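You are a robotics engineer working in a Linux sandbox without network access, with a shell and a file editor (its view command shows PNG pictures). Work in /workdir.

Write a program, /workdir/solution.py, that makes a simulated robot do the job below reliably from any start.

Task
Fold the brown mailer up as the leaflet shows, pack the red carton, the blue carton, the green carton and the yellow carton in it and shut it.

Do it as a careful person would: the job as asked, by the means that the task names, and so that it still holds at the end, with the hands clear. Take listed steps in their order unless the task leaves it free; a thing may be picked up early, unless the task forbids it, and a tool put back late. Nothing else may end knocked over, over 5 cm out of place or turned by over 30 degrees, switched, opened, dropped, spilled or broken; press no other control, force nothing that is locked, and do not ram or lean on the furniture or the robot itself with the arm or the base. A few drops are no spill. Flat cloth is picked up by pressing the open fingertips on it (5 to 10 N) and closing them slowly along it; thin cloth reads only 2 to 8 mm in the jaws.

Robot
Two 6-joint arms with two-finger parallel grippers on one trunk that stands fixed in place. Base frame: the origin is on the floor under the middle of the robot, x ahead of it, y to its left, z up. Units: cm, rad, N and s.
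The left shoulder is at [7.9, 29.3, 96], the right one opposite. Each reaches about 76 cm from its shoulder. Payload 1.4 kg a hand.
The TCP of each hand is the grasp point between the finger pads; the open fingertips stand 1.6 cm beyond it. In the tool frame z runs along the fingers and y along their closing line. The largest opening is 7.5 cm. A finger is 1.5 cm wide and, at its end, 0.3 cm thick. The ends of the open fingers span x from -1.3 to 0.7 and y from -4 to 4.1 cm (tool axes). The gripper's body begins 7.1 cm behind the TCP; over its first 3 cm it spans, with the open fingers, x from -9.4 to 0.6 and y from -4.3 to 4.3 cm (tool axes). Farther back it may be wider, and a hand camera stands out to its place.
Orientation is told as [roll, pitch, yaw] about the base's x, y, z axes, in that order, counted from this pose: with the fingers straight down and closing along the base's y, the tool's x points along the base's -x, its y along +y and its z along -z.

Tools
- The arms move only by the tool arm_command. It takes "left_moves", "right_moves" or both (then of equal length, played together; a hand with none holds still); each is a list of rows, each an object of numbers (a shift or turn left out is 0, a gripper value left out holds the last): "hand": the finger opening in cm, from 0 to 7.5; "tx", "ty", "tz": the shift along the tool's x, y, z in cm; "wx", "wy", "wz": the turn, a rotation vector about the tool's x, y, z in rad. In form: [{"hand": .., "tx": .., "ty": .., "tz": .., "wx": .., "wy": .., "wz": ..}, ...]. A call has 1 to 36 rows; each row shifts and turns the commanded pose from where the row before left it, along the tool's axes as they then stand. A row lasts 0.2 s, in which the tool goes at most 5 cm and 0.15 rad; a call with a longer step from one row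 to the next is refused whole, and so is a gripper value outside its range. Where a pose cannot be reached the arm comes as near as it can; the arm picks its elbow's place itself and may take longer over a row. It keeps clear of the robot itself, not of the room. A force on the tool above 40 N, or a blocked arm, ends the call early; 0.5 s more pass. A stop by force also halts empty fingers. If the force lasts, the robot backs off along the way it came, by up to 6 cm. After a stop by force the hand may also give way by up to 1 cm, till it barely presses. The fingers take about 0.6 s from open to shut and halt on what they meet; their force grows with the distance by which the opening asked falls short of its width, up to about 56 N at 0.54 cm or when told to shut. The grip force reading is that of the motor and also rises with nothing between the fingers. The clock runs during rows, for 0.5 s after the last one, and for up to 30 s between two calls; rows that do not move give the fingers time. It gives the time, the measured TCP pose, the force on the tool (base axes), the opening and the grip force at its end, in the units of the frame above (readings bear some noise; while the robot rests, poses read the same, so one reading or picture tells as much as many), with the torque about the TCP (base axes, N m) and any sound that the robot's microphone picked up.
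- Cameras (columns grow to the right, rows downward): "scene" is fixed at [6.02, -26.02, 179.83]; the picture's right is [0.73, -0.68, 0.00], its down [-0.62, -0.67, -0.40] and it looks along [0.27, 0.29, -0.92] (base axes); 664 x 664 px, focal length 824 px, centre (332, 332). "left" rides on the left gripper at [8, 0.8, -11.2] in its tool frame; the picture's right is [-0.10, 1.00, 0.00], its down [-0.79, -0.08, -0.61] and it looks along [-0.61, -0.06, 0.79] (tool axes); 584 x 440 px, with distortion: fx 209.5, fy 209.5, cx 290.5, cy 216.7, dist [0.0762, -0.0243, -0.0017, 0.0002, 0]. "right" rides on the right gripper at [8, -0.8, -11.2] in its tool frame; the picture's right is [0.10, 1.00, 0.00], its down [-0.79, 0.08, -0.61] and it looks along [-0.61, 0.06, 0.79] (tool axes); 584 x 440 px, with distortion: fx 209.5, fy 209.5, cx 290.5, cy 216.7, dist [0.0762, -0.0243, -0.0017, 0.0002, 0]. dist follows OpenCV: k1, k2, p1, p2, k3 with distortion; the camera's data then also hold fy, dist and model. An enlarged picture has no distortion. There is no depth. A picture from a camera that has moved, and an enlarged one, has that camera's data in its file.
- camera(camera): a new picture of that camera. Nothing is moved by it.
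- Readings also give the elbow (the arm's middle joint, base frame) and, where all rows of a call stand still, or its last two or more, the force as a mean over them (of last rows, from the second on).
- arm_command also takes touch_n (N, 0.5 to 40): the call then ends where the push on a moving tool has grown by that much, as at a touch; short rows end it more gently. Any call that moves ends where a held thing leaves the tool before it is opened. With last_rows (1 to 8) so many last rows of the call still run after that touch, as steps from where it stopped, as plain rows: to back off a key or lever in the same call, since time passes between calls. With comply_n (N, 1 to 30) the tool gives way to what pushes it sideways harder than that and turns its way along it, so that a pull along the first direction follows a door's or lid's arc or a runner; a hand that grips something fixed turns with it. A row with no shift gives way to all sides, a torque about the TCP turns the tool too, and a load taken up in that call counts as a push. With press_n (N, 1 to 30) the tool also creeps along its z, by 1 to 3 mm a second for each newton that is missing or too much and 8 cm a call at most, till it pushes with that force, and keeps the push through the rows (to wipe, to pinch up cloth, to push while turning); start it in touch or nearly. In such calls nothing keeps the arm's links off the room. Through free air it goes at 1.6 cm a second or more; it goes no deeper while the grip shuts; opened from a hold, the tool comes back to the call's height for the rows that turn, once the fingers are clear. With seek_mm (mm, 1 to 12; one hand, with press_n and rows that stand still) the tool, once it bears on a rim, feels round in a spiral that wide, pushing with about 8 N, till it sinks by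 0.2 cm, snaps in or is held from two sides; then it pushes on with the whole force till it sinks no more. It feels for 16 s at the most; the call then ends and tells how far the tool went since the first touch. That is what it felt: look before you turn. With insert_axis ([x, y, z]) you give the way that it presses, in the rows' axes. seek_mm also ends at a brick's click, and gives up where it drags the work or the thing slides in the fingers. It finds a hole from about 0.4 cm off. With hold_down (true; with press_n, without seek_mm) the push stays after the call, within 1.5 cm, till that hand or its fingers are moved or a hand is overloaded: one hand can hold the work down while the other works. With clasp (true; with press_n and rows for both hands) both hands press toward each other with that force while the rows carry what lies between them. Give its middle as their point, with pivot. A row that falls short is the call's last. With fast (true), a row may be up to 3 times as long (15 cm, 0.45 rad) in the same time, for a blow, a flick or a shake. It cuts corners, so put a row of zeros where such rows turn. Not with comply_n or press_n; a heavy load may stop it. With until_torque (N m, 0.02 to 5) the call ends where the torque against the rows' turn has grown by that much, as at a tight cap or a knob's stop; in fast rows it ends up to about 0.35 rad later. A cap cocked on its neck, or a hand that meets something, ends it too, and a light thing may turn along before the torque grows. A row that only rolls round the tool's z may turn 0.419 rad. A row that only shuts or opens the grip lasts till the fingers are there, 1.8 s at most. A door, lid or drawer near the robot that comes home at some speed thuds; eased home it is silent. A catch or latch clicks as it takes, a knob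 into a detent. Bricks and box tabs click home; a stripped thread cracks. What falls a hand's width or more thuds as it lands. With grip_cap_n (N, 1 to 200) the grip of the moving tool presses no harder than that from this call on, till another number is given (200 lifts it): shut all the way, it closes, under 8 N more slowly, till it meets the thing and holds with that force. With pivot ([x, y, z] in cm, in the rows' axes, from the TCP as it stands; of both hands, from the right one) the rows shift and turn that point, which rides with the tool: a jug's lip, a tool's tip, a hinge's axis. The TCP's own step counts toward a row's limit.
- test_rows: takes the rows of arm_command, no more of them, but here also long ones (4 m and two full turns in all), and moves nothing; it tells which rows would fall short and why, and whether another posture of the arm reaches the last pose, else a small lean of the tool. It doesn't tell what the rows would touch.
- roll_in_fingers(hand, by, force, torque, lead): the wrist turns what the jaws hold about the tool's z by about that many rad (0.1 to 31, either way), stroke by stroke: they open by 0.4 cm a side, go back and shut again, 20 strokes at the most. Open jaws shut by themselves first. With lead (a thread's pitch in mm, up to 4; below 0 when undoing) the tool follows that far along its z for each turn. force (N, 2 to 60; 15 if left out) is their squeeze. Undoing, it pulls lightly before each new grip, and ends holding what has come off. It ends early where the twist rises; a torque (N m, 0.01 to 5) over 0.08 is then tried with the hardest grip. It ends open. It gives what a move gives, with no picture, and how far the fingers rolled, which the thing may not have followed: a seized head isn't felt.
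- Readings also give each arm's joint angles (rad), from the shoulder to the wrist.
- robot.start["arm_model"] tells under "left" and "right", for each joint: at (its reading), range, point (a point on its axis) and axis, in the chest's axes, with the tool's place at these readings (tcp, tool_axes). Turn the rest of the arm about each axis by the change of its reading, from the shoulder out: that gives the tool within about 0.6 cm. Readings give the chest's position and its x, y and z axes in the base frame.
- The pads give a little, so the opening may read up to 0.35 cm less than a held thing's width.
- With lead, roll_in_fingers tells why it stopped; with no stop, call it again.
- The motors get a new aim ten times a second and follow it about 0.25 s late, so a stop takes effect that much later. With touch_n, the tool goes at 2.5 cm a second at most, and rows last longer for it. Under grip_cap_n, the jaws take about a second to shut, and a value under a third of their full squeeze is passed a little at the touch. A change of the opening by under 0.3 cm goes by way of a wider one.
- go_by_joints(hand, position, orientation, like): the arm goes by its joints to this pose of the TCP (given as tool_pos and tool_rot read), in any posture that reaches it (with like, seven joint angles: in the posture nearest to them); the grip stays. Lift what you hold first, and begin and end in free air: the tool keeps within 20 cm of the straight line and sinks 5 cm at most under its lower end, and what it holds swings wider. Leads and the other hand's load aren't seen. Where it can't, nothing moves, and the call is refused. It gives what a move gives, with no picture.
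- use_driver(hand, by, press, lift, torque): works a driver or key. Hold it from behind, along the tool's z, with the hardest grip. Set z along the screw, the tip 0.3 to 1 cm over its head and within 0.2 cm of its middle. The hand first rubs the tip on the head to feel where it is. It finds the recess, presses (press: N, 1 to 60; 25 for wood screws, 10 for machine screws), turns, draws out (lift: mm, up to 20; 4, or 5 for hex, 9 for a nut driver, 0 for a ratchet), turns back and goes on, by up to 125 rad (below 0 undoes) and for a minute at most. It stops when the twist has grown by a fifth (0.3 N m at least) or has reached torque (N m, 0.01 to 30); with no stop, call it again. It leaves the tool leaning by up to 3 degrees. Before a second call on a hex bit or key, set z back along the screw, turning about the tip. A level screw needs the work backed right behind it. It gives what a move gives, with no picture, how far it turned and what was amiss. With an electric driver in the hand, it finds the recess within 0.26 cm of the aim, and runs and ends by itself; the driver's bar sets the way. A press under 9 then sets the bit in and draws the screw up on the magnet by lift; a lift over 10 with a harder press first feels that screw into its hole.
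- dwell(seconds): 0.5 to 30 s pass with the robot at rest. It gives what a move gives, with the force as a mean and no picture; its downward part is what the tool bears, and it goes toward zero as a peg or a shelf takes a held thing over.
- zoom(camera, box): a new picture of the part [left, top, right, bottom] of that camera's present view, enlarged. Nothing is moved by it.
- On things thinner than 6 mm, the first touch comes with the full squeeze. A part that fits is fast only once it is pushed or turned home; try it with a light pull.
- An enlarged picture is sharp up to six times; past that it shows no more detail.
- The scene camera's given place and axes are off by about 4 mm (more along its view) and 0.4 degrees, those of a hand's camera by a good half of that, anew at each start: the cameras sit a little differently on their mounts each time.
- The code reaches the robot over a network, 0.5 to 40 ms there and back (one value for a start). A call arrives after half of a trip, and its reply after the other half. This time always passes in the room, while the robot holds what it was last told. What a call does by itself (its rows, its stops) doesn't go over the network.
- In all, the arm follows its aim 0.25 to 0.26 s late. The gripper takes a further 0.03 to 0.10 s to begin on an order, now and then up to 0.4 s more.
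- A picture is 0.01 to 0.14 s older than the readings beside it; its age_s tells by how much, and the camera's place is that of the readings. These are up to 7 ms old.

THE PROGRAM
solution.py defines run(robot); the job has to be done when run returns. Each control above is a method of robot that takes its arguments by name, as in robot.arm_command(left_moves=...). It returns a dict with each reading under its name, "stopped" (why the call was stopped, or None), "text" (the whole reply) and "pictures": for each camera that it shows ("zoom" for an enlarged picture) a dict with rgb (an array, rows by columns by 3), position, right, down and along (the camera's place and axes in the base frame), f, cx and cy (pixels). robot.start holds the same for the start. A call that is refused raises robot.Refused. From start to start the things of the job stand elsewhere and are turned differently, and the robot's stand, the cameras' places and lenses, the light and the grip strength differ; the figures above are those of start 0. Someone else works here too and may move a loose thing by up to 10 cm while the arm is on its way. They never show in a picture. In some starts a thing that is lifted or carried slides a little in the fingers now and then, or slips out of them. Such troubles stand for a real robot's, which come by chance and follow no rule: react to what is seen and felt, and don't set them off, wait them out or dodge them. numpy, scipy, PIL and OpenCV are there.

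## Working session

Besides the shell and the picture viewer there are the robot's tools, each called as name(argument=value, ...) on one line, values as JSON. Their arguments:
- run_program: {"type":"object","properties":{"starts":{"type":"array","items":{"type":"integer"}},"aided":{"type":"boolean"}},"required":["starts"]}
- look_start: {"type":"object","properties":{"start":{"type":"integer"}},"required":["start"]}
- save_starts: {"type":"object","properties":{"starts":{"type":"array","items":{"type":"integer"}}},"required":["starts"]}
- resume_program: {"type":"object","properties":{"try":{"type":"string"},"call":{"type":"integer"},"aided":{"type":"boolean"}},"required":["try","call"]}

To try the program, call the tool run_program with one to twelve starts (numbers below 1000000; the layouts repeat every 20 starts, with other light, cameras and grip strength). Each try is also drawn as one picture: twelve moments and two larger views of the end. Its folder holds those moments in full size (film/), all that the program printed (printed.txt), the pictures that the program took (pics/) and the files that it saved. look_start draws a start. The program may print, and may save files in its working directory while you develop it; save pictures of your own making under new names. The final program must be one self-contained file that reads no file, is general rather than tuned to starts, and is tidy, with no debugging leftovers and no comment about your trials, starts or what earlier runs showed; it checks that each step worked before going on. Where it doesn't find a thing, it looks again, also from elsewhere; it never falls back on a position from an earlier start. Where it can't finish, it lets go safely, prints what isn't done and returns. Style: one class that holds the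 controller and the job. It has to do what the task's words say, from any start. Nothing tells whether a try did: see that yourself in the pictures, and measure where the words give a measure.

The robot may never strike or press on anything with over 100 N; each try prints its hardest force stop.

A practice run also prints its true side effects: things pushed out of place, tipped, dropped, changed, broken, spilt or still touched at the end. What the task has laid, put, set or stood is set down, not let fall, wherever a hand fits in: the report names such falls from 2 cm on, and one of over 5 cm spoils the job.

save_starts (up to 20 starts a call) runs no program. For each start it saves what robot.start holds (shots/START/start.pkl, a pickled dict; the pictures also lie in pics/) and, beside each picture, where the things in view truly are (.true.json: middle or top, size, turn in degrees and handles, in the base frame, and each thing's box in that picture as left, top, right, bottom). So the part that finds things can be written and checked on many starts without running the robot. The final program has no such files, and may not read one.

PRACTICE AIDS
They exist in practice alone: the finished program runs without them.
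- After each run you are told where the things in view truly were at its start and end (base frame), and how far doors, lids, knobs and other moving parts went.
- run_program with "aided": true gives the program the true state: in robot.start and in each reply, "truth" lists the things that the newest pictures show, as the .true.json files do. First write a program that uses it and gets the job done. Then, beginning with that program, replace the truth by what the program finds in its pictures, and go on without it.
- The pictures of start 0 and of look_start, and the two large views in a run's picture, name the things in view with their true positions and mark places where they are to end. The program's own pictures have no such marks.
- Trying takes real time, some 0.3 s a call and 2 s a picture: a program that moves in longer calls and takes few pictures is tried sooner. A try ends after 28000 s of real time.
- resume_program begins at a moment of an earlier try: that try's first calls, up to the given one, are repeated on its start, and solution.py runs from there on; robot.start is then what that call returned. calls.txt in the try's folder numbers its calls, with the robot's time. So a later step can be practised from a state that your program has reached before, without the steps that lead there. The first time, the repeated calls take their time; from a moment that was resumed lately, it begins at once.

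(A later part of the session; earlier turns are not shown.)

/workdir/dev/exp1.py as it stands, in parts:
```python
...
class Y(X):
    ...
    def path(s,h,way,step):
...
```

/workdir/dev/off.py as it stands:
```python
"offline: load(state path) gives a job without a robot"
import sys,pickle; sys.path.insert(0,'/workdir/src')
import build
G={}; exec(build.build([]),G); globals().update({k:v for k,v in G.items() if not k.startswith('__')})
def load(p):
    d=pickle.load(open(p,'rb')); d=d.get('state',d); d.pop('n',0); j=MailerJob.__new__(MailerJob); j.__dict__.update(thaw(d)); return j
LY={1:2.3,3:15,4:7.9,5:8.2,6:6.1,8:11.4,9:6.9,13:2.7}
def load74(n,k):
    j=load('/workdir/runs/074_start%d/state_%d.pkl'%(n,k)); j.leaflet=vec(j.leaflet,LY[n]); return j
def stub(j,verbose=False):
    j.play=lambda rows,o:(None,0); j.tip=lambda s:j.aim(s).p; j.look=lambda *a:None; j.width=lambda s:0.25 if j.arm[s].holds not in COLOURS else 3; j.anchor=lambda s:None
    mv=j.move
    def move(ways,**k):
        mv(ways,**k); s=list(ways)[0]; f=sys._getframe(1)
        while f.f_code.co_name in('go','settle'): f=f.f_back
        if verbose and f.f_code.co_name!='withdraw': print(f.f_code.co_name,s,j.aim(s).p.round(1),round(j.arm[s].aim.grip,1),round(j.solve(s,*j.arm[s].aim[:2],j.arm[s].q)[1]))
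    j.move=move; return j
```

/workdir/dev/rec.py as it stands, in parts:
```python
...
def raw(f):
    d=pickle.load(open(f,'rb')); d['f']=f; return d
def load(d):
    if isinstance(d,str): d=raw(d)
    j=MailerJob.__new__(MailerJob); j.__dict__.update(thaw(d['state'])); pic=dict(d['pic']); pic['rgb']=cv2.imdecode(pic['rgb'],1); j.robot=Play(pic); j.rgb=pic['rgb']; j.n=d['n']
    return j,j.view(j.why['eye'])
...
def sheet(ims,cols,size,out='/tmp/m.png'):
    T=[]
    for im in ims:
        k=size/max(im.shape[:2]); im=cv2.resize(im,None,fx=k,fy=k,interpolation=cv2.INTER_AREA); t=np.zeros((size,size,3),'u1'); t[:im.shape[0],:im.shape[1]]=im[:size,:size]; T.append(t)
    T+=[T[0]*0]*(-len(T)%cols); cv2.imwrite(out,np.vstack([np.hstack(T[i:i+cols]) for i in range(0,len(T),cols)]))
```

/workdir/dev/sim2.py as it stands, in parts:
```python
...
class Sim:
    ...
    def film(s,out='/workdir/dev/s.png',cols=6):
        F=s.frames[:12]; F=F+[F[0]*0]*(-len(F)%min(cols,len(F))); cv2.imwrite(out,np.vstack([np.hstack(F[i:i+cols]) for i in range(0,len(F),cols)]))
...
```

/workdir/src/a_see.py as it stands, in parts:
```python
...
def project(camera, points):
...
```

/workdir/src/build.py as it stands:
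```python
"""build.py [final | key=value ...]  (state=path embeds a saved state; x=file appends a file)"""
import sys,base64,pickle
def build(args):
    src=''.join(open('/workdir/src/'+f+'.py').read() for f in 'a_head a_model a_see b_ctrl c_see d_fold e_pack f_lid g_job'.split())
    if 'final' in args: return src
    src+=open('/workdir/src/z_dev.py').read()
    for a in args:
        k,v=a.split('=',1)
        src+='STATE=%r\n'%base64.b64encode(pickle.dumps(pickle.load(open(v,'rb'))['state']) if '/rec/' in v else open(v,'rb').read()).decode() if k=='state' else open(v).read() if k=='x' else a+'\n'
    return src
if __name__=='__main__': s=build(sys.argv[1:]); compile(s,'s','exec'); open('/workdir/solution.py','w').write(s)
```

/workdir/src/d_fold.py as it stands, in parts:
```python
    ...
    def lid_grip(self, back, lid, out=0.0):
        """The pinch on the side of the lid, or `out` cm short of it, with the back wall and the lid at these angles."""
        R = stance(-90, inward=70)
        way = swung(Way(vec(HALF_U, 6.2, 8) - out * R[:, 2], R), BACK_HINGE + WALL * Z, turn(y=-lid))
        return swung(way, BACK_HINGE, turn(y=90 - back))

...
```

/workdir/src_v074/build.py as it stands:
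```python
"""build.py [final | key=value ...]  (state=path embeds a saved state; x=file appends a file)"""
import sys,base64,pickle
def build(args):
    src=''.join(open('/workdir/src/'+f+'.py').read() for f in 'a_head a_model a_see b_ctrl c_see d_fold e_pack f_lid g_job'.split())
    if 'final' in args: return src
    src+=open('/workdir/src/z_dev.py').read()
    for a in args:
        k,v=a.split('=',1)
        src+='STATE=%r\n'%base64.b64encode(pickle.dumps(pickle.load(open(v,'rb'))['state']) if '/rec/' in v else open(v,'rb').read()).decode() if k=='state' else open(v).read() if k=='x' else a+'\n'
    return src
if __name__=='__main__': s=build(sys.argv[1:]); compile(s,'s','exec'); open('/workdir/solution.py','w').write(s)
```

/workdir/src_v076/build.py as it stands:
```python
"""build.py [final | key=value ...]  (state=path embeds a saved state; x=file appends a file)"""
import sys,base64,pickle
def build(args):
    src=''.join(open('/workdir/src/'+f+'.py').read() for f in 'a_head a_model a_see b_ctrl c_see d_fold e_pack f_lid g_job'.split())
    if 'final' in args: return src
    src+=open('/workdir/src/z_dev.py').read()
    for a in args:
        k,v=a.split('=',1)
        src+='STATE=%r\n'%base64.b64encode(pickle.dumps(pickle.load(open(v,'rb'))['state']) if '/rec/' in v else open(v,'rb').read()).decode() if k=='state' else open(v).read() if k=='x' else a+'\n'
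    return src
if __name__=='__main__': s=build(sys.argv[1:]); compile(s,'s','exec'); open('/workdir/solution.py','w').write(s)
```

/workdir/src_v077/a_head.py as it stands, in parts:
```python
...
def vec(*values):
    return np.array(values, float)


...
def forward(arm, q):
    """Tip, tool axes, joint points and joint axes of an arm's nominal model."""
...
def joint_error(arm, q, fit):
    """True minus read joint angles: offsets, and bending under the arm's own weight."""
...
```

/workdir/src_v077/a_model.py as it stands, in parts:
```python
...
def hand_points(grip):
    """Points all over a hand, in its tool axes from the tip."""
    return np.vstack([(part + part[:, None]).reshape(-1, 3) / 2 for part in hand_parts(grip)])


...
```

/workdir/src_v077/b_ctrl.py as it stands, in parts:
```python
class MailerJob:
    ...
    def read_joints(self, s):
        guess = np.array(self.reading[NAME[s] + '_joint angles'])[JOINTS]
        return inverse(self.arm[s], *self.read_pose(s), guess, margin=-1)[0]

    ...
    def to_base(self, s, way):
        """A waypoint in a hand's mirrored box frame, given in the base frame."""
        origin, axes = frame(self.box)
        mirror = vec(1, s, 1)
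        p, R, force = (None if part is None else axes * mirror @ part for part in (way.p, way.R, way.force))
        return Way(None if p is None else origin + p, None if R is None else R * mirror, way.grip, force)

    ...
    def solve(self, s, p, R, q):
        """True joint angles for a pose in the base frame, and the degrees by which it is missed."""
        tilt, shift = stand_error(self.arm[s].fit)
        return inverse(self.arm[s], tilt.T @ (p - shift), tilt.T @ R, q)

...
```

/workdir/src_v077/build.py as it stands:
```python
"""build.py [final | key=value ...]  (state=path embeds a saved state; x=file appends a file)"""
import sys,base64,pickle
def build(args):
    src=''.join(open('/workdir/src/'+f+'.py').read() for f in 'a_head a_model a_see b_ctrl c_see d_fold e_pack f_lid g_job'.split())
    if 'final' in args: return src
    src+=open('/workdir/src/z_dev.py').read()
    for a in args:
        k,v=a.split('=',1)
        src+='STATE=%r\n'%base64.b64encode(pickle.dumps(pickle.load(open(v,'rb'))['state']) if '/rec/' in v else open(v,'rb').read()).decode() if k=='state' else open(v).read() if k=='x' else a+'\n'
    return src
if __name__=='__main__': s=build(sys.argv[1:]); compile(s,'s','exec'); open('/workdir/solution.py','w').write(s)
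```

```bash
cd /workdir && python3 dev/sum.py 078 | cut -c1-1100
```

```text
## 20 |1@76 {moving red carton: red carton is not where it was} |2@130 Lbe11 B13 Lbe29 B27 Lbe31 B90 |3@202 {lifting front wall: (left hand): arm was blocked (forearm on something outside)} F1 {"} {freeing left hand: (left hand): arm was blocked (forearm on something outside)} F1 {"} F1 {"} F1 END box 37.9,0.7,-2.0/0
## 22 |1@76 |2@78 Rbe11 B29 Rbe31 B89 |3@129 F49 F90 |4@179 Lbe80 Lfe80 Rbe79 Rfe84 |5@266 Ro48 Ro90 Lo48 Lo90 |6@362 |7@469 T70(+4) Lw93 Rw96 |8@547 Lid32 T68 Lid92(+4) T88 Lid93 T86 |9@611 {The mailer is folded, packed and shut.} END box 37.2,0.5,2.0/0 Lid=91 T=88 Lw=93 Rw=94
## 26 |1@76 {moving red carton: red carton is not where it was} |2@110 Rbe9 Rbe24 B16 Rbe32 B21 Rbe33 B23 Rbe33 B90 |3@212 F48 F89 |4@262 Lbe82 Lfe84 Rbe79 Rfe81 |5@349 Ro47 Ro90 Lo47 Lo90 |6@436 |7@537 T70(+4) Lw96 Rw91 |8@615 Lid33 T68 Lid96(+5) T90 Lid96(+5?) T91 |9@685 {The mailer is folded, packed and shut.} END box 37.4,1.3,2.0/0 Lid=91 T=88 Lw=93 Rw=91
## 29 |1@82 |2@82 Lbe12 B29 Lbe32 B89 |3@133 F49 F89 |4@183 Lbe81 Lfe79 Rbe81 Rfe80 |5@270 Ro48 Ro90 Lo47 Lo90 |6@364 |7@478 T68(+4) Lw96 Rw97 |8@556 Lid30 T69(+4?) Lid91 T89 Lid93 T88 |9@620 {The mailer is folded, packed and shut.} END box 37.8,1.1,1.0/0 Lid=91 T=88 Lw=96 Rw=93
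## 30 <CAL left 14 0.13,0.09,0.10,0.10,0.25,0.15> |1@74 |2@93 Rbe9 Rbe29 B28 Rbe31 B89 |3@154 F48 F96 |4@206 Lbe80 Lfe81 Rbe80 Rfe80 |5@293 Ro48 Ro90 Lo47 Lo90 |6@387 |7@505 T71(+4) Lw97 Rw96 |8@582 Lid32 T68 Lid93 T90 Lid94 T96(+8?) |9@650 {The mailer is folded, packed and shut.} END box 37.8,2.2,2.0/0 Lid=91 T=88 Lw=93 Rw=94
## 31 |1@79 |2@80 Lbe15 B29 Lbe33 B89 |3@132 F48 F95 |4@184 Lbe80 Lfe80 Rbe80 Rfe80 |5@271 Ro47 Ro90 Lo47 Lo90 |6@355 |7@448 T74(+5) Lw97 Rw97 |8@526 Lid34 T68 Lid96(+5) T84(-4) Lid95(+4?) T86 |9@591 {The mailer is folded, packed and shut.} END box 39.4,3.5,1.0/0 Lid=91 T=88 Lw=96 Rw=94
## 32 |1@78 |2@98 Rbe9 Rbe26 <W 137 9> B9(+9?) Rbe35 B21 Rbe33 B25 Rbe34 B90 |3@208 F48 F90 |4@258 Lbe80 Lfe80 Rbe76 Rfe80 |5@345 Ro47 Ro90 Lo47 Lo90 |6@432 |7@585 T69(+4) Lw96 Rw92 |8@663 Lid31 T68 Lid96(+5) T90 Lid94 T84(-5?) |9@722 {The mailer is folded, packed and shut.} END box 37.2,1.7,2.0/0 Lid=91 T=88 Lw=93 Rw=91
## 33 |1@74 |2@76 Lbe13(-4) B29 Lbe31 B89 |3@127 <W 139 6> <W 146 6> F47 F88 |4@185 Lbe77 Lfe84 Rbe81 Rfe81 |5@272 Ro47 Ro90 Ro90 Lo48 Lo90 |6@380 {moving green carton: green carton is not where it was} {moving red carton: red carton is not where it was} {"} {"} {"} {"} {"} {"} {"} {"} {"} {"} {"} {"} {"} {"} {"} {"} {"} {"} {"} {"} END box 36.1,7.8,-2.0/0 Lid=2
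## 34 |1@74 |2@76 Lbe16 B28 Lbe30 B88 |3@127 F49 F90 |4@177 Lbe83 Lfe84 Rbe79 Rfe84 |5@264 Ro48 Ro90 Lo47 Lo90 Lo90 |6@379 {moving red carton: red carton is not where it was} |7@504 T67(+4) Lw96 Rw92 |8@582 Lid30 T68 Lid96(+7) T90 Lid96(+4?) T90 |9@644 {The mailer is folded, packed and shut.} END box 37.5,0.4,2.0/0 Lid=91 T=88 Lw=94 Rw=94
## 36 |1@76 |2@78 Lbe9 Lbe28 B16 Lbe32 B26 Lbe36 B90 |3@161 F48 F91 |4@211 Lbe83 Lfe80 Rbe80 Rfe80 |5@298 Ro48 Ro90 Lo47 Lo90 |6@382 |7@497 T72(+5) Lw96 Rw94 |8@575 Lid32 T69 Lid92 T93(+5) Lid93 T87 |9@637 {The mailer is folded, packed and shut.} END box 37.4,-1.4,-1.0/0 Lid=91 T=88 Lw=95 Rw=94
## 38 |1@80 |2@81 Rbe10 Rbe25 B23 Rbe33 B90 |3@141 F49 F90 |4@192 Lbe84 Lfe81 Rbe79 Rfe80 |5@279 Ro48 Ro90 Lo47 Lo90 |6@384 |7@504 T68(+5) Lw96(+4?) Rw93 |8@580 Lid29 T69 Lid96(+6) T90 Lid93 T96(+8?) |9@642 {The mailer is folded, packed and shut.} END box 36.6,-8.3,0.0/0 Lid=91 T=88 Lw=93 Rw=93
## 39 |1@76 |2@93 Rbe16 B22 Rbe29 B26 Rbe32 B92 |3@165 F49 F89 |4@214 Lbe84 Lfe80 Rbe82 Rfe74(-7) |5@301 Ro47 Ro90 Lo48 Lo90 |6@405 |7@507 T67(+5) Lw93 Rw96 |8@583 Lid31 T67 Lid93 T87 Lid93 T87 |9@651 {The mailer is folded, packed and shut.} END box 38.2,-2.4,-1.0/0 Lid=91 T=88 Lw=94 Rw=95
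```

```bash
cd /workdir && sed -n '/== MARK 3/,$p' runs/078_start20/log.txt | cut -c1-190 | head -32; tail -3 runs/078_start20/log.txt | cut -c1-200; echo; sed -n '/== MARK 6/,$p' runs/078_start33/log.txt | grep -v "withdraw\|bring\|pack \|put_down\|pick "| cut -c1-150 | head -64
```

```text
== MARK 3 call 202 t 267.9 box 31.4,1.1,-18.0/0 B=90 Lid=3 Lbe=-13 Rbe=-22
-- lifting the front wall
203 271 withdraw l @-0.0,16.8,0.3 e-0.2,-0.0,-0.0 F-3,0,8 w0.00  box 31.4,1.1,-18.0/0
204 272 withdraw l @0.0,16.8,3.8 e-0.0,0.1,-0.2 F1,-0,-2 w0.00  box 31.4,1.1,-18.0/0
205 274 withdraw l @-7.2,22.9,14.0 e-0.1,0.3,-0.4 F2,1,-0 w7.50  box 31.4,1.1,-18.0/0
  look 206 31.3,1.2,-17.6 | err -0.1,0.1,0.4
209 278 approach l @5.0,16.5,11.8 e-0.2,-0.1,-0.2 F3,3,-1 w4.99 STRAIN9 box 31.4,1.1,-18.0/0
210 280 take_lid l @5.1,6.2,8.0 e-0.2,0.0,-0.3 F3,2,-2 w4.99  box 31.4,1.1,-18.0/0
211 282 pinch l @5.1,6.2,8.0 e0.4,-0.0,-0.1 F1,2,0 w0.21  box 31.6,1.1,-18.0/0
212 283 carry l @5.1,6.2,8.0 e-0.8,-0.2,-0.1 F3,1,0 w0.21  box 34.8,0.4,-1.0/1 B=86
213 284 hold_lid l @5.1,6.2,8.0 e-0.3,-0.1,-0.1 F-0,-1,-1 w0.21  box 35.4,0.4,-1.0/1
  look 214 35.4,0.5,-0.4 | err -0.0,0.1,0.6
  !! stopped in row 9 (left hand): the arm was blocked (forearm on something outside); the commanded pose is now the measured one
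216 287 lift_front l @10.6,6.1,6.9 e0.0,0.0,0.0 F2,1,1 w0.21  box 37.0,0.1,0.0/16 B=75 Lid=1 Lbe=-8
lifting the front wall: stopped in row 9 (left hand): the arm was blocked (forearm on something outside); the commanded pose is now the measured one
217 288 withdraw r @0.2,24.0,14.0 e0.2,0.0,0.0 F-3,-1,-0 w7.49  box 37.0,0.1,0.0/16
219 290 withdraw l @10.6,6.1,6.9 e-0.1,-0.1,-0.0 F3,1,0 w4.00  box 36.9,0.1,0.0/6
220 292 withdraw l @5.0,16.5,11.8 e-0.0,-0.1,-0.3 F3,1,-1 w4.00  box 36.8,0.1,0.0/0
221 296 withdraw l @-0.2,24.0,14.0 e0.2,-0.0,-0.3 F-4,-1,0 w7.45  box 36.8,0.1,0.0/0
  look 223 36.7,0.2,0.2 [F=1] | err -0.1,0.1,0.2
226 301 approach l @8.4,16.5,11.3 e0.3,0.1,-0.2 F-3,-1,0 w4.98  box 36.8,0.1,0.0/0
227 303 take_lid l @7.4,6.2,7.7 e-0.3,0.0,-0.1 F3,1,-2 w4.98  box 36.8,0.1,0.0/0
228 305 pinch l @7.4,6.2,7.7 e-0.2,0.0,-0.2 F3,1,0 w0.21  box 36.6,0.2,0.0/1
229 306 carry l @7.4,6.2,7.7 e0.2,0.1,-0.2 F4,-0,0 w0.21  box 36.4,0.7,0.0/1
230 306 hold_lid l @7.4,6.2,7.7 e0.0,0.1,-0.2 F4,0,0 w0.21  box 36.3,0.7,0.0/1
  look 231 36.2,0.8,-0.1 | err -0.1,0.1,-0.1
  !! stopped in row 7 (left hand): the arm was blocked (forearm on something outside); the commanded pose is now the measured one
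233 309 lift_front l @11.0,5.9,7.4 e0.0,0.0,0.0 F2,-1,1 w0.21  box 38.3,0.3,-1.0/15
lifting the front wall: stopped in row 7 (left hand): the arm was blocked (forearm on something outside); the commanded pose is now the measured one
235 311 withdraw l @11.0,5.9,7.4 e0.0,-0.0,0.1 F-7,-2,3 w4.01  box 38.9,0.4,-2.0/0 B=72
  !! stopped in row 3 (left hand): the arm was blocked (forearm on something outside); the commanded pose is now the measured one
236 312 withdraw l @10.4,6.5,7.5 e0.0,0.0,0.0 F2,1,0 w4.01  box 38.9,0.4,-2.0/0
Giving up: lifting the front wall did not work.
Not done: raise the front wall, fold the ears in, lock the side walls, pack the cartons, fold the wings and the tuck, shut the lid.
END box 37.9,0.7,-2.0/0 B=72 Lbe=-8 Rbe=-17

== MARK 6 call 380 t 598.1 box 36.3,7.8,0.0/0 F=88 B=86 Lid=2 Lfe=89 Lbe=89 Lo=90 Lt=80 Li=99 Rfe=89 Rbe=89 Ro=90 Rt=80 Ri=99
  look 385 36.2,7.8,-0.3 | err -0.1,-0.0,-0.3
  see scene 2.70 red 3.4,5.8,-56.2 
  see scene 1.15 blue 0.1,2.0,-79.3 
  see scene 0.17 green 0.1,-0.0,1.4 
  see scene 1.36 yellow -1.4,1.3,31.9 
  see scene 1.14 blue 0.4,1.9,-79.3 
  see scene 0.16 green 0.1,-0.0,1.3 
  see left 0.01 red -0.1,-0.1,-0.5 
  see left 0.03 blue -0.2,-0.2,-0.2 
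  see left 0.02 green -0.0,-0.2,0.7 
  see left 0.87 yellow -1.7,-1.5,-59.3 
  see right 0.02 yellow -0.4,-0.3,-0.5 
  cartons red 10.2,10.7/102 blue 4.0,-27.0/75 green 15.4,14.3/80 yellow 11.6,-22.7/172
402 613 approach r @4.0,27.0,5.8 e-0.2,0.1,-0.1 F4,-1,-2 w5.76  box 36.3,7.8,0.0/0
  see right 0.02 blue -0.2,-0.1,-0.2 
  look 417 36.3,7.9,-0.3 | err -0.1,-0.1,-0.3
  see scene 0.18 blue 0.3,0.3,3.4 
  cartons red 10.1,10.6/102 blue 2.3,-3.2/93 green 15.3,14.1/80 yellow 11.5,-22.8/172
421 638 approach r @11.5,22.8,5.8 e-0.3,-0.3,-0.0 F-3,1,1 w5.79  box 36.4,8.0,0.0/0
  see right 0.02 yellow -0.1,-0.2,-0.2 
  look 435 36.0,7.8,-2.0 | err -0.1,-0.0,0.0
  see scene 0.14 yellow 0.2,0.3,0.6 
  cartons red 10.1,11.1/104 blue 2.7,-3.0/94 green 15.2,14.7/82 yellow -1.2,-2.9/92
439 668 approach l @15.2,14.7,5.8 e0.3,-0.3,0.1 F-5,1,1 w4.45  box 36.1,7.8,-2.0/0
  see left 0.07 green 0.1,0.5,-0.2 
moving the green carton: the green carton is not where it was
  look 444 36.0,7.8,-2.0 | err -0.1,-0.0,0.0
  see scene 1.63 red 0.3,3.3,-56.1 
  see scene 0.20 blue 0.3,0.3,0.5 
  see scene 0.05 green 0.0,-0.0,0.1 
  see scene 0.05 yellow 0.1,0.2,-0.5 
  see left 0.01 red -0.0,-0.3,-0.5 
  cartons red 10.1,10.9/103 blue 3.5,-3.1/90 green 15.6,17.9/80 yellow -1.3,-3.1/90
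454 679 approach l @10.1,10.9,5.8 e0.0,-0.2,0.2 F-5,2,0 w7.50  box 36.1,7.8,-2.0/0
  see left 1.22 red 1.2,1.9,88.7 
moving the red carton: the red carton is not where it was
  look 459 36.0,7.8,-2.0 | err -0.1,-0.0,0.0
  see scene 1.63 red 0.3,3.3,-56.1 
  see scene 0.20 blue 0.3,0.3,0.2 
  see scene 0.07 green 0.0,-0.0,0.2 
  see scene 0.11 yellow 0.2,0.3,0.6 
  see left 0.02 red -0.1,-0.3,-0.6 
  cartons red 10.1,10.9/103 blue 3.5,-3.1/90 green 15.6,17.9/80 yellow -1.2,-3.0/92
469 688 approach l @10.1,10.9,5.8 e-0.0,-0.3,0.1 F-5,2,-0 w7.50  box 36.1,7.8,-2.0/0
  see left 1.30 red 1.2,1.9,88.8 
moving the red carton: the red carton is not where it was
  look 474 36.0,7.8,-2.0 | err -0.1,-0.0,0.0
  see scene 1.63 red 0.3,3.2,-56.1 
  see scene 0.19 blue 0.3,0.3,0.2 
  see scene 0.07 green 0.0,-0.0,0.2 
  see scene 0.13 yellow 0.2,0.3,1.7 
  see left 0.02 red -0.1,-0.3,-0.6 
  cartons red 10.1,10.9/103 blue 3.5,-3.1/90 green 15.6,17.9/80 yellow -1.2,-2.9/93
484 696 approach l @10.1,10.9,5.8 e-0.1,-0.3,0.1 F-6,-0,1 w7.50  box 36.1,7.8,-2.0/0
  see left 1.44 red 1.2,1.9,89.0 
moving the red carton: the red carton is not where it was
  look 489 36.0,7.8,-2.0 | err -0.1,-0.0,0.0
  see scene 1.63 red 0.4,3.2,-56.1 
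  see scene 0.20 blue 0.3,0.3,0.2 
  see scene 0.08 green 0.0,-0.0,0.2 
  see scene 0.04 yellow 0.1,0.2,-0.2 
  see left 0.01 red 0.1,-0.3,-0.5 
  cartons red 10.2,10.9/103 blue 3.5,-3.1/90 green 15.6,17.9/80 yellow -1.3,-3.1/91
```

```bash
cd /workdir/dev && ls ../runs/078_start20/film | head -20; python3 - <<'E'
import cv2,glob,numpy as np
from rec import *
ims=[cv2.imdecode(raw('/workdir/runs/078_start33/rec/%04d.pkl'%n)['pic']['rgb'],1)[...,::-1] for n in (455,)]
ims+=[cv2.imdecode(raw('/workdir/runs/078_start20/rec/%04d.pkl'%n)['pic']['rgb'],1)[...,::-1] for n in (214,)]
F=sorted(glob.glob('/workdir/runs/078_start20/film/*'))
ims+=[cv2.imread(f) for f in F[9:11]]
sheet(ims,2,600)
for n in (206,214,223,231):
    j,v=load('/workdir/runs/078_start20/rec/%04d.pkl'%n); q=j.read_joints(1); print(n,j.leaflet,j.work,q.round(2),forward(j.arm[1],q)[2][2:].round(0).tolist())
E
```

```text
00_0s.png
01_21s.png
02_48s.png
03_68s.png
04_92s.png
05_113s.png
06_142s.png
07_170s.png
08_212s.png
09_248s.png
10_312s.png
11_361s.pngTraceback (most recent call last):
  File "<stdin>", line 3, in <module>
  File "/workdir/dev/rec.py", line 9, in raw
    d=pickle.load(open(f,'rb')); d['f']=f; return d
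                  ~~~~^^^^^^^^
FileNotFoundError: [Errno 2] No such file or directory: '/workdir/runs/078_start33/rec/0455.pkl'
```

View /tmp/m.png

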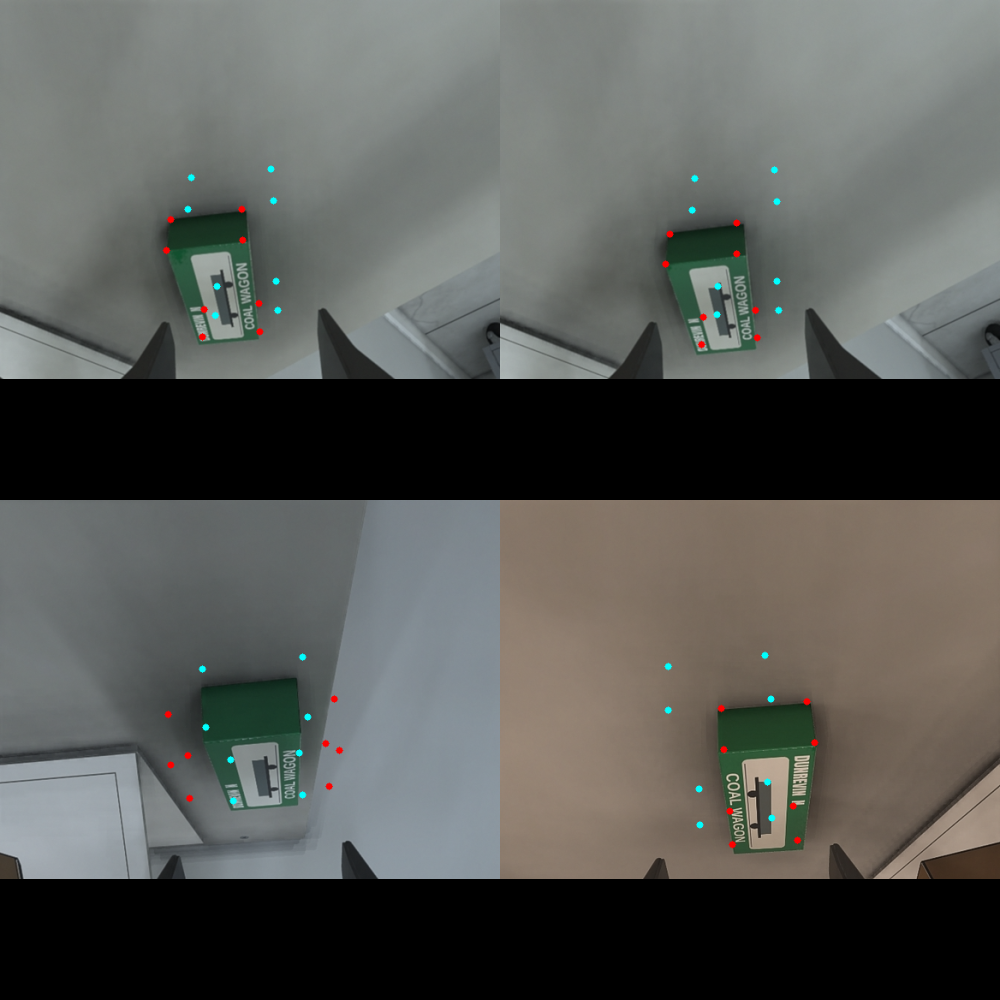

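```bash
cd /workdir/dev && python3 - <<'E'
import cv2,glob,numpy as np
from rec import *
ims=[cv2.imdecode(raw('/workdir/runs/078_start33/rec/%04d.pkl'%n)['pic']['rgb'],1)[...,::-1] for n in (456,)]
F=sorted(glob.glob('/workdir/runs/078_start20/film/*'))
ims+=[cv2.imread(f) for f in F[10:11]]
sheet(ims,2,700)
cv2.imwrite('/tmp/m.png',cv2.imread('/tmp/m.png')[:560])
for n in (206,214,223,231):
    j,v=load('/workdir/runs/078_start20/rec/%04d.pkl'%n); q=j.read_joints(1); print(n,j.leaflet,j.work,q.round(2),forward(j.arm[1],q)[2][2:].round(0).tolist())
E
sed -n '/^def hand_parts/,/^def off_beam/p' ../src/a_model.py
```

```text
206 [55.21  2.6 ] [36.21  0.78  0.  ] [-0.16  0.22  2.04  0.96  1.03 -0.17] [[14.0, 31.0, 122.0], [36.0, 35.0, 111.0], [39.0, 36.0, 103.0], [36.0, 33.0, 100.0]]
214 [55.21  2.6 ] [36.21  0.78  0.  ] [ 0.19  0.56  2.16 -0.12  0.35 -1.03] [[22.0, 27.0, 118.0], [37.0, 24.0, 98.0], [44.0, 22.0, 94.0], [41.0, 20.0, 91.0]]
223 [55.21  2.6 ] [36.21  0.78  0.  ] [-0.13  0.35  1.86  0.99  1.   -0.15] [[17.0, 31.0, 121.0], [40.0, 34.0, 111.0], [43.0, 35.0, 103.0], [40.0, 32.0, 101.0]]
231 [55.21  2.6 ] [36.21  0.78  0.  ] [ 0.16  0.76  1.76  0.4   0.29 -1.06] [[26.0, 27.0, 115.0], [45.0, 24.0, 99.0], [50.0, 23.0, 92.0], [46.0, 20.0, 90.0]]
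def hand_parts(grip):
    """The corners of the convex parts of a hand, in its tool axes from the tip."""
    sections = [(0, -0.55, 0.2), (-2.7, -3.15, 0.75), (-4.8, -5.3, 1.5), (-6.6, -9.4, 2.2), (-7.8, -9.4, 2.4)]
    parts = [np.array([(x, side * (grip / 2 + y), z) for z, back, thick in pair for x in (0.6, back) for y in (0, thick)])
             for side in SIDES for pair in zip(sections, sections[1:])]
    return parts + [corners(vec(-4.4, 0, -8.6), vec(5, 4.3, 0.8)), corners(vec(-4.4, 0, -16), vec(3.2, 3.2, 7)),
                    corners(vec(8.7, 0, -13.8), vec(1.4, 2, 1.4)), corners(vec(3, 0, -13.8), vec(5, 1, 0.8))]


@cache
def hand_points(grip):
    """Points all over a hand, in its tool axes from the tip."""
    return np.vstack([(part + part[:, None]).reshape(-1, 3) / 2 for part in hand_parts(grip)])


# A box that stands on the table: its (x, y, yaw) and its length, width and height.
Block = namedtuple('Block', 'pose size')
BEAM = Block(vec(0, 0, 0), vec(37.5, 200, 14))   # the robot's own, with the distance that it keeps from it


def block_points(block):
    origin, axes = frame(block.pose)
    return origin + np.array(list(product((-0.5, 0, 0.5), (-0.5, 0, 0.5), (0, 1)))) * block.size @ axes.T


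def gap(points, block):
    """How far the nearest of some points is outside a block."""
    origin, axes = frame(block.pose)
    return (np.abs((points - origin) @ axes) - block.size * vec(0.5, 0.5, 1)).max(1).min()


def off_beam(way):
```

View /tmp/m.png

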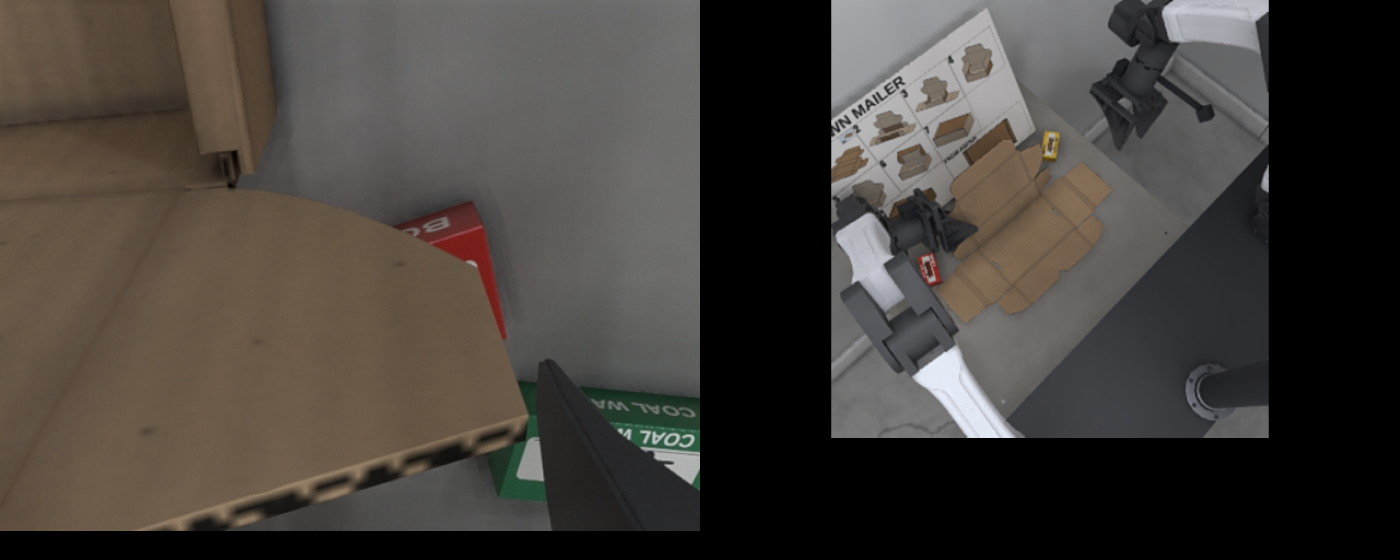

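```bash
cd /workdir/dev && cat /tmp/o3.py | head -50; grep -h "^  blank" ../runs/07[78]_*/log.txt | sed 's/.*leaflet//' | awk '{gsub(/[][]/,""); printf "%.0f/%.0f ",$1,$2}' | tr ' ' '\n' | sort -n | uniq | tr '\n' ' '; grep -h -A3 "blocked" ../runs/078_start20/log.txt | grep "lift_front\|withdraw l" | cut -c1-120
```

```text
import sys,time; sys.path.insert(0,'/workdir/dev')
from off import *
def dry(j):
    log=[]
    j.pick=lambda s,c,g:(log.append(c[0]+NAME[s][0].upper()),Way(g.p+3*Z,g.R,3))[1]
    for k in 'bring put_down settle free_hands find_cartons'.split(): setattr(j,k,lambda *a,**k:None)
    def hf(s):
        d=j.work-j.box; log.append('WAY%s'%d[:2].round())
        for c,b in j.cartons.items():
            if j.is_packed(b): j.cartons[c]=b._replace(pose=b.pose+d)
        j.box=j.work.copy()
    j.hold_front=hf
    t=time.time()
    try: j.pack_cartons()
    except RuntimeError as e: log.append('FAIL '+str(e))
    return log,round(time.time()-t,1)
if __name__=='__main__':
  for n in (1,3,4,5,6,8,9,13):
    j=load('/workdir/runs/074_start%d/state_6.pkl'%n); print(n,*dry(j))
55/2 55/3 56/3 56/4 59/-10 59/-6 59/12 59/6 60/-10 60/-7 60/-8 60/11 60/15 60/16 60/6 60/7 60/8 61/-6 63/3 64/2 65/-7 65/-8 65/8 65/9 66/7 66/8 69/2 70/-2 70/2 70/3 70/6 70/7 70/8 71/-2 216 287 lift_front l @10.6,6.1,6.9 e0.0,0.0,0.0 F2,1,1 w0.21  box 37.0,0.1,0.0/16 B=75 Lid=1 Lbe=-8
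219 290 withdraw l @10.6,6.1,6.9 e-0.1,-0.1,-0.0 F3,1,0 w4.00  box 36.9,0.1,0.0/6
220 292 withdraw l @5.0,16.5,11.8 e-0.0,-0.1,-0.3 F3,1,-1 w4.00  box 36.8,0.1,0.0/0
233 309 lift_front l @11.0,5.9,7.4 e0.0,0.0,0.0 F2,-1,1 w0.21  box 38.3,0.3,-1.0/15
235 311 withdraw l @11.0,5.9,7.4 e0.0,-0.0,0.1 F-7,-2,3 w4.01  box 38.9,0.4,-2.0/0 B=72
236 312 withdraw l @10.4,6.5,7.5 e0.0,0.0,0.0 F2,1,0 w4.01  box 38.9,0.4,-2.0/0
237 313 withdraw l @10.8,8.4,11.1 e0.2,-0.3,-0.2 F0,-0,-2 w4.01  box 38.9,0.4,-2.0/0
238 316 withdraw l @-0.0,24.0,14.0 e0.1,-0.1,-0.1 F4,1,-0 w7.51  box 38.9,0.4,-2.0/0
252 332 lift_front l @10.8,6.1,7.3 e0.0,0.0,0.0 F1,1,1 w0.22  box 37.8,0.3,0.0/16
254 334 withdraw l @10.8,6.1,7.3 e0.1,-0.0,-0.0 F-3,-1,2 w4.03  box 37.9,0.2,0.0/4
255 336 withdraw l @8.9,16.5,11.1 e0.3,0.1,-0.5 F3,2,-2 w4.03  box 38.2,0.6,0.0/0
256 339 withdraw l @0.0,24.0,14.0 e0.3,-0.1,-0.4 F1,1,-1 w7.50  box 38.2,0.6,0.0/0
268 353 lift_front l @10.1,6.1,7.0 e0.0,0.0,0.0 F2,1,-0 w0.23  box 37.5,0.5,0.0/13
270 355 withdraw l @10.1,6.1,7.0 e-0.0,-0.0,-0.0 F-4,-1,2 w4.02  box 37.9,0.7,-2.0/0
271 357 withdraw l @9.0,16.5,11.1 e0.3,0.1,-0.3 F-0,-0,-2 w4.02  box 37.9,0.7,-2.0/0
272 360 withdraw l @-0.0,24.0,14.0 e0.4,-0.1,-0.4 F2,0,-1 w7.48  box 37.9,0.7,-2.0/0
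```

```bash
cd /workdir && python3 -c "
import cv2
im=cv2.imread('runs/078_start20/film.png'); print(im.shape); h=im.shape[0]
cv2.imwrite('/tmp/m.png',cv2.resize(im[int(h*.5):],None,fx=.75,fy=.75,interpolation=cv2.INTER_AREA))"; sed -n '/== MARK 3/,/== MARK 4/p' runs/076_start0/log.txt | cut -c1-150 | sed -n 1,16p; python3 -c "
import json
for t in json.load(open('/workdir/shots/0/pics/000_scene.true.json')) if 0 else []: print(t)
"; ls shots/0 shots/0/*
```

```text
(1000, 1280, 3)
== MARK 3 call 176 t 245.8 box 30.8,0.5,15.0/0 B=90 Lid=6 Lbe=-10 Rbe=-19
-- lifting the front wall
177 248 withdraw r @-0.1,16.8,0.3 e-0.1,-0.1,0.1 F-2,1,6 w0.00  box 30.8,0.5,15.0/0
178 250 withdraw r @0.0,16.8,3.8 e0.1,-0.1,-0.1 F-0,-0,-3 w0.00  box 30.8,0.5,15.0/0
179 251 withdraw r @-6.2,23.2,14.0 e-0.2,0.3,-0.2 F2,2,-1 w7.47  box 30.8,0.5,15.0/0 Lo=0
  look 180 30.8,0.7,15.5 | err -0.0,0.2,0.5
183 256 approach r @4.7,16.5,11.7 e-0.3,-0.0,-0.2 F3,3,-2 w4.96 STRAIN5 box 30.8,0.5,15.0/0
184 258 take_lid r @5.0,6.2,8.0 e-0.2,-0.1,-0.0 F1,1,-3 w4.96  box 30.8,0.5,15.0/0
185 260 pinch r @5.0,6.2,8.0 e-0.0,-0.0,0.1 F-2,-1,0 w0.19  box 30.8,0.5,15.0/0
186 262 carry r @5.0,6.2,8.0 e-0.8,-0.1,0.1 F3,0,-1 w0.19  box 35.2,0.8,1.0/1 B=86
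187 262 hold_lid r @5.0,6.2,8.0 e-0.4,-0.1,0.1 F2,-0,-0 w0.19  box 35.7,0.8,0.0/1
  look 188 35.6,1.0,0.0 | err -0.1,0.2,0.0
190 265 lift_front r @9.8,6.2,6.5 e0.5,-0.2,0.4 F-4,-2,3 w0.19  box 37.0,1.1,-1.0/19 B=76 Lid=3 Rbe=-8
  look 191 36.8,1.3,-0.5 | err 0.1,0.3,0.5
193 270 approach l @-10.3,5.0,7.7 e-0.6,0.2,-0.2 F-1,2,0 w7.00  box 36.5,0.9,-1.0/20
194 271 lift_front l @-7.7,3.5,4.3 e-0.4,0.4,-0.2 F1,0,1 w7.00  box 36.5,0.9,-1.0/20
shots/0/start.pkl

shots/0:
pics
start.pkl

shots/0/pics:
000_left.json
000_left.png
000_left.true.json
000_right.json
000_right.png
000_right.true.json
000_scene.json
000_scene.png
000_scene.true.json
```

View /tmp/m.png

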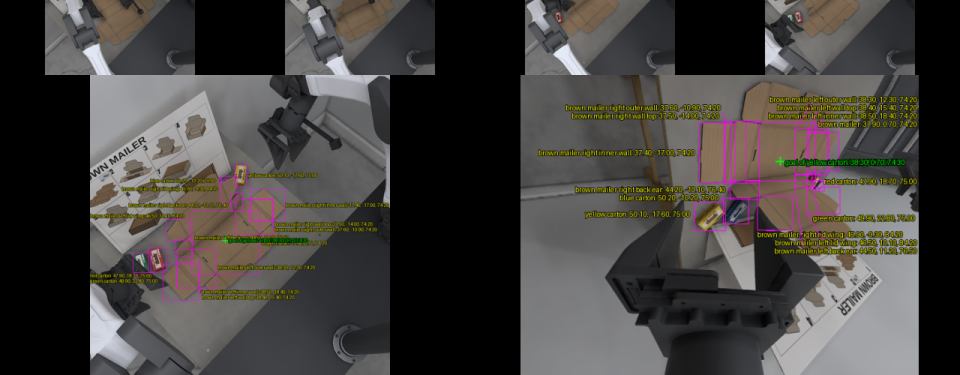

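```bash
cd /workdir/dev && python3 - <<'E'
import cv2,glob,numpy as np,json
from rec import *
print([t for f in glob.glob('/workdir/shots/0/pics/*.true.json') for t in (lambda d:d if isinstance(d,list) else d.get('things',[]))(json.load(open(f))) if 'mailer' not in t['name'] and 'carton' not in t['name']][:2])
ims=[]
for f in sorted(glob.glob('/workdir/runs/078_start20/rec/*.pkl')):
    d=raw(f)
    if d['state']['why']['eye']==0 and d['n'] in (3,214,231) or (d['state']['why']['eye']==0 and d['state']['why']['who'][0]=='find_cartons' and len(ims)==1 and d['n']>80):
        j,v=load(d); im=j.rgb[...,::-1].copy()
        for s in SIDES:
            tip,R,P,A=forward(j.arm[s],j.read_joints(s))
            for k in (2,3,4,5):
                a,b=project(v.camera,np.array([P[k],P[k]+5*A[k]])).astype(int); cv2.circle(im,tuple(a),4,(0,0,255),-1); cv2.line(im,tuple(a),tuple(b),(0,255,0),1)
        x,y=j.leaflet
        cv2.polylines(im,[project(v.camera,np.array([(x,y-21,74),(x,y+21,74),(x+7,y+21,102),(x+7,y-21,102)])).astype(int)],True,(255,0,0))
        ims.append(im)
sheet(ims[:2],2,640)
j,v=load('/workdir/runs/078_start20/rec/0214.pkl')
for a in (90,64,52):
    w=j.to_base(1,j.lid_grip(a,3)); q=j.solve(1,w.p,w.R,j.arm[1].q)[0]; t,R,P,A=forward(j.arm[1],q); print(a,q.round(2),P[2:].round(1).tolist(),A[4].round(2))
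print(j.arm[1].limits.round(2).tolist())
E
```

```text
[]Traceback (most recent call last):
  File "<stdin>", line 13, in <module>
TypeError: cannot unpack non-iterable NoneType object
```

View /tmp/m.png

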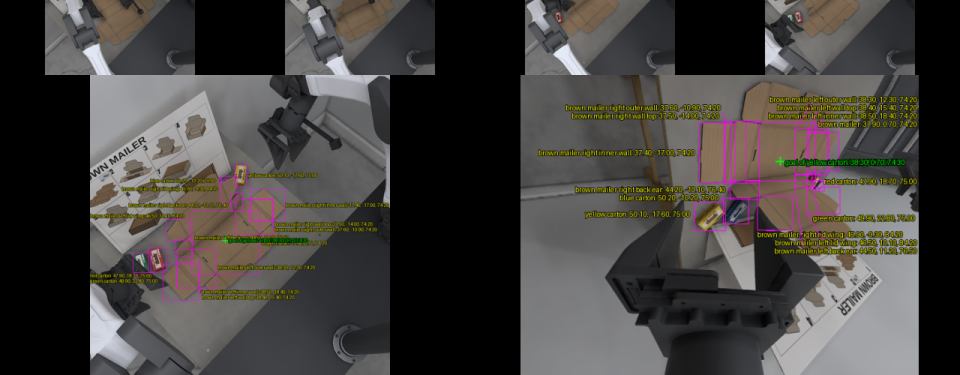

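```bash
cd /workdir/dev && python3 - <<'E'
import cv2,glob,numpy as np,json
from rec import *
ims=[]
for f in sorted(glob.glob('/workdir/runs/078_start20/rec/*.pkl')):
    d=raw(f)
    if d['state']['why']['eye']==0 and d['n'] in (3,) or (d['state']['why']['eye']==0 and d['state']['why']['who'][0]=='find_cartons' and len(ims)==1 and d['n']>80):
        j,v=load(d); im=j.rgb[...,::-1].copy()
        for s in SIDES:
            tip,R,P,A=forward(j.arm[s],j.read_joints(s)+joint_error(j.arm[s],j.read_joints(s),j.arm[s].fit))
            for k in (2,3,4,5):
                a,b=project(v.camera,np.array([P[k],P[k]+5*A[k]])).astype(int); cv2.circle(im,tuple(a),4,(0,0,255),-1); cv2.line(im,tuple(a),tuple(b),(0,255,0),1)
        x,y=55.21,2.6
        cv2.polylines(im,[project(v.camera,np.array([(x,y-21,74),(x,y+21,74),(x+7,y+21,102),(x+7,y-21,102)])).astype(int)],True,(255,0,0))
        ims.append(im)
sheet(ims[:2],2,640); print(len(ims))
j,v=load('/workdir/runs/078_start20/rec/0214.pkl')
for a in (90,64,52):
    w=j.to_base(1,j.lid_grip(a,3)); q=j.solve(1,w.p,w.R,j.arm[1].q)[0]; t,R,P,A=forward(j.arm[1],q); print(a,q.round(2),P[2:].round(1).tolist(),A[4].round(2))
print(j.arm[1].limits.round(2).tolist())
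E
```

```text
2
90 [ 0.2   0.56  2.17 -0.13  0.41 -1.04] [[21.6, 26.8, 118.4], [36.7, 23.7, 98.5], [43.7, 22.3, 94.2], [40.5, 19.6, 90.9]] [ 0.84 -0.17  0.52]
64 [ 0.16  0.88  1.57  0.63  0.32 -1.07] [[28.0, 26.3, 112.9], [48.0, 23.1, 97.9], [52.3, 22.3, 90.8], [48.0, 19.6, 89.4]] [ 0.98 -0.16  0.07]
52 [ 0.15  1.1   1.21  1.02  0.28 -1.12] [[31.2, 26.1, 108.0], [53.1, 22.8, 95.9], [55.6, 22.4, 87.8], [51.0, 19.6, 87.6]] [ 0.97 -0.15 -0.18]
[[-2.58, 3.02], [-1.54, 2.06], [0.03, 3.05], [-1.54, 1.54], [0.03, 3.11], [-2.06, 2.06]]
```

View /tmp/m.png

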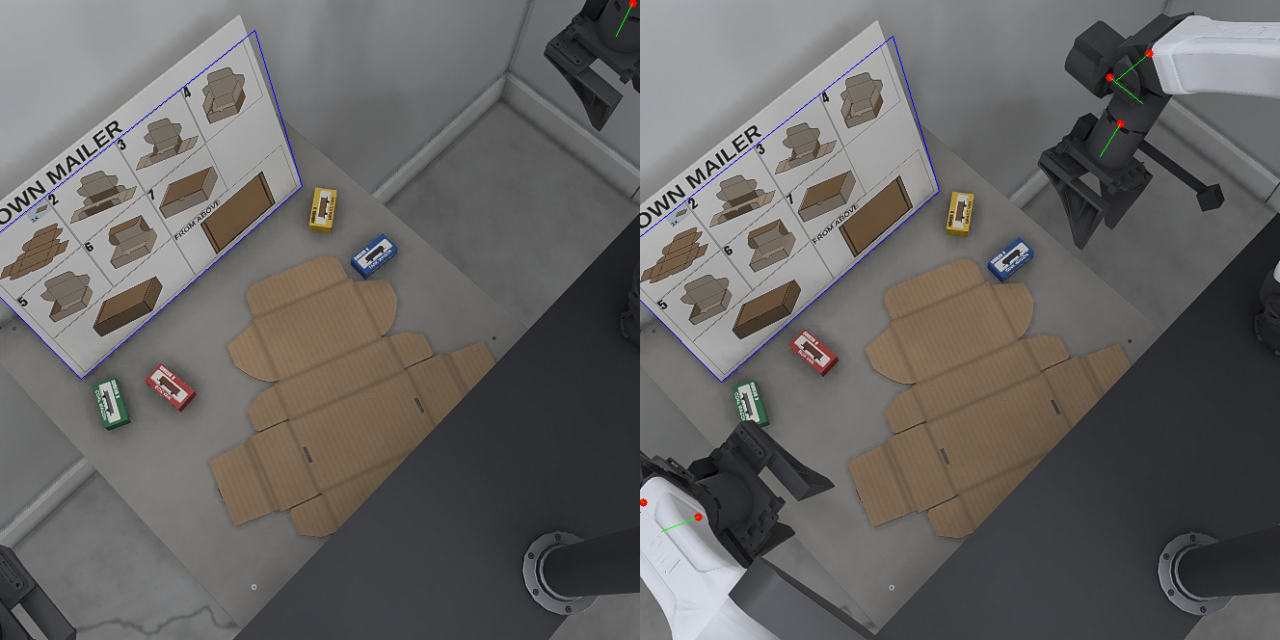

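```bash
cd /workdir/dev && cat > /tmp/w1.py <<'E'
import sys,time; sys.path.insert(0,'/workdir/dev')
from off import *
def probe(j,rec):
    pl=j.plan
    def plan(s,ways,step):
        n=len(j.arm[s].trail); q=j.arm[s].q; out=pl(s,ways,step); f=sys._getframe(1)
        while f.f_code.co_name in('go','settle','move','approach','carry','pinch'): f=f.f_back
        for w in j.arm[s].trail[n:]:
            q=j.solve(s,w.p,w.R,q)[0]; t,R,P,A=forward(j.arm[s],q); a=A[4]*np.sign(A[4]@(P[4]-P[5]))
            H=t+hand_points(round(float(w.grip)))@R.T; nrm=vec(1,0,-.25)
            for k,p,x in(('hand',H[(H@nrm).argmax()],0),('wrist',P[4]+2.2*a,3.3)):
                d=p@nrm+18.5+x-j.box[0]; key=f.f_code.co_name
                if d>rec.get(key,(0,))[0]: rec[key]=(d,k,s*(p[1]-j.box[1]),p[2]-74)
        return out
    j.plan=plan
if __name__=='__main__':
  rec={}
  for k,step in((3,'raise_front'),(4,'fold_ears'),(5,'fold_sides'),(7,'fold_flaps'),(8,'shut')):
    j=stub(load('/workdir/runs/076_start0/state_%d.pkl'%k)); j.locking=None; probe(j,rec); st=j.seat_tab
    def seat(s): st(s); j.latched.add(s)
    j.seat_tab=seat; getattr(j,step)()
  for k,v in rec.items(): print(k,'%.1f %s v%.0f z%.0f'%v,end='; ')
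E
python3 /tmp/w1.py
```

```text
withdraw 22.3 wrist v28 z14; take_lid 16.0 wrist v24 z18; hold_lid 14.3 wrist v20 z19; lift_front 21.4 wrist v20 z15; press_down 9.4 wrist v17 z18; fold_front 5.2 wrist v32 z30; fold_ear 21.6 wrist v25 z14; hold_front 6.3 wrist v32 z29; raise_flap 9.2 wrist v37 z11; square_back 14.0 wrist v20 z19; roll_wall 5.4 wrist v34 z28; seat_tab 1.1 hand v12 z11; fold_tuck 6.9 wrist v7 z42; curl 13.4 wrist v31 z20; fold_wing 13.5 wrist v33 z19; lower_lid 8.2 wrist v25 z34; tuck_in 18.4 wrist v25 z17; press_lid 5.3 wrist v29 z31; 
```

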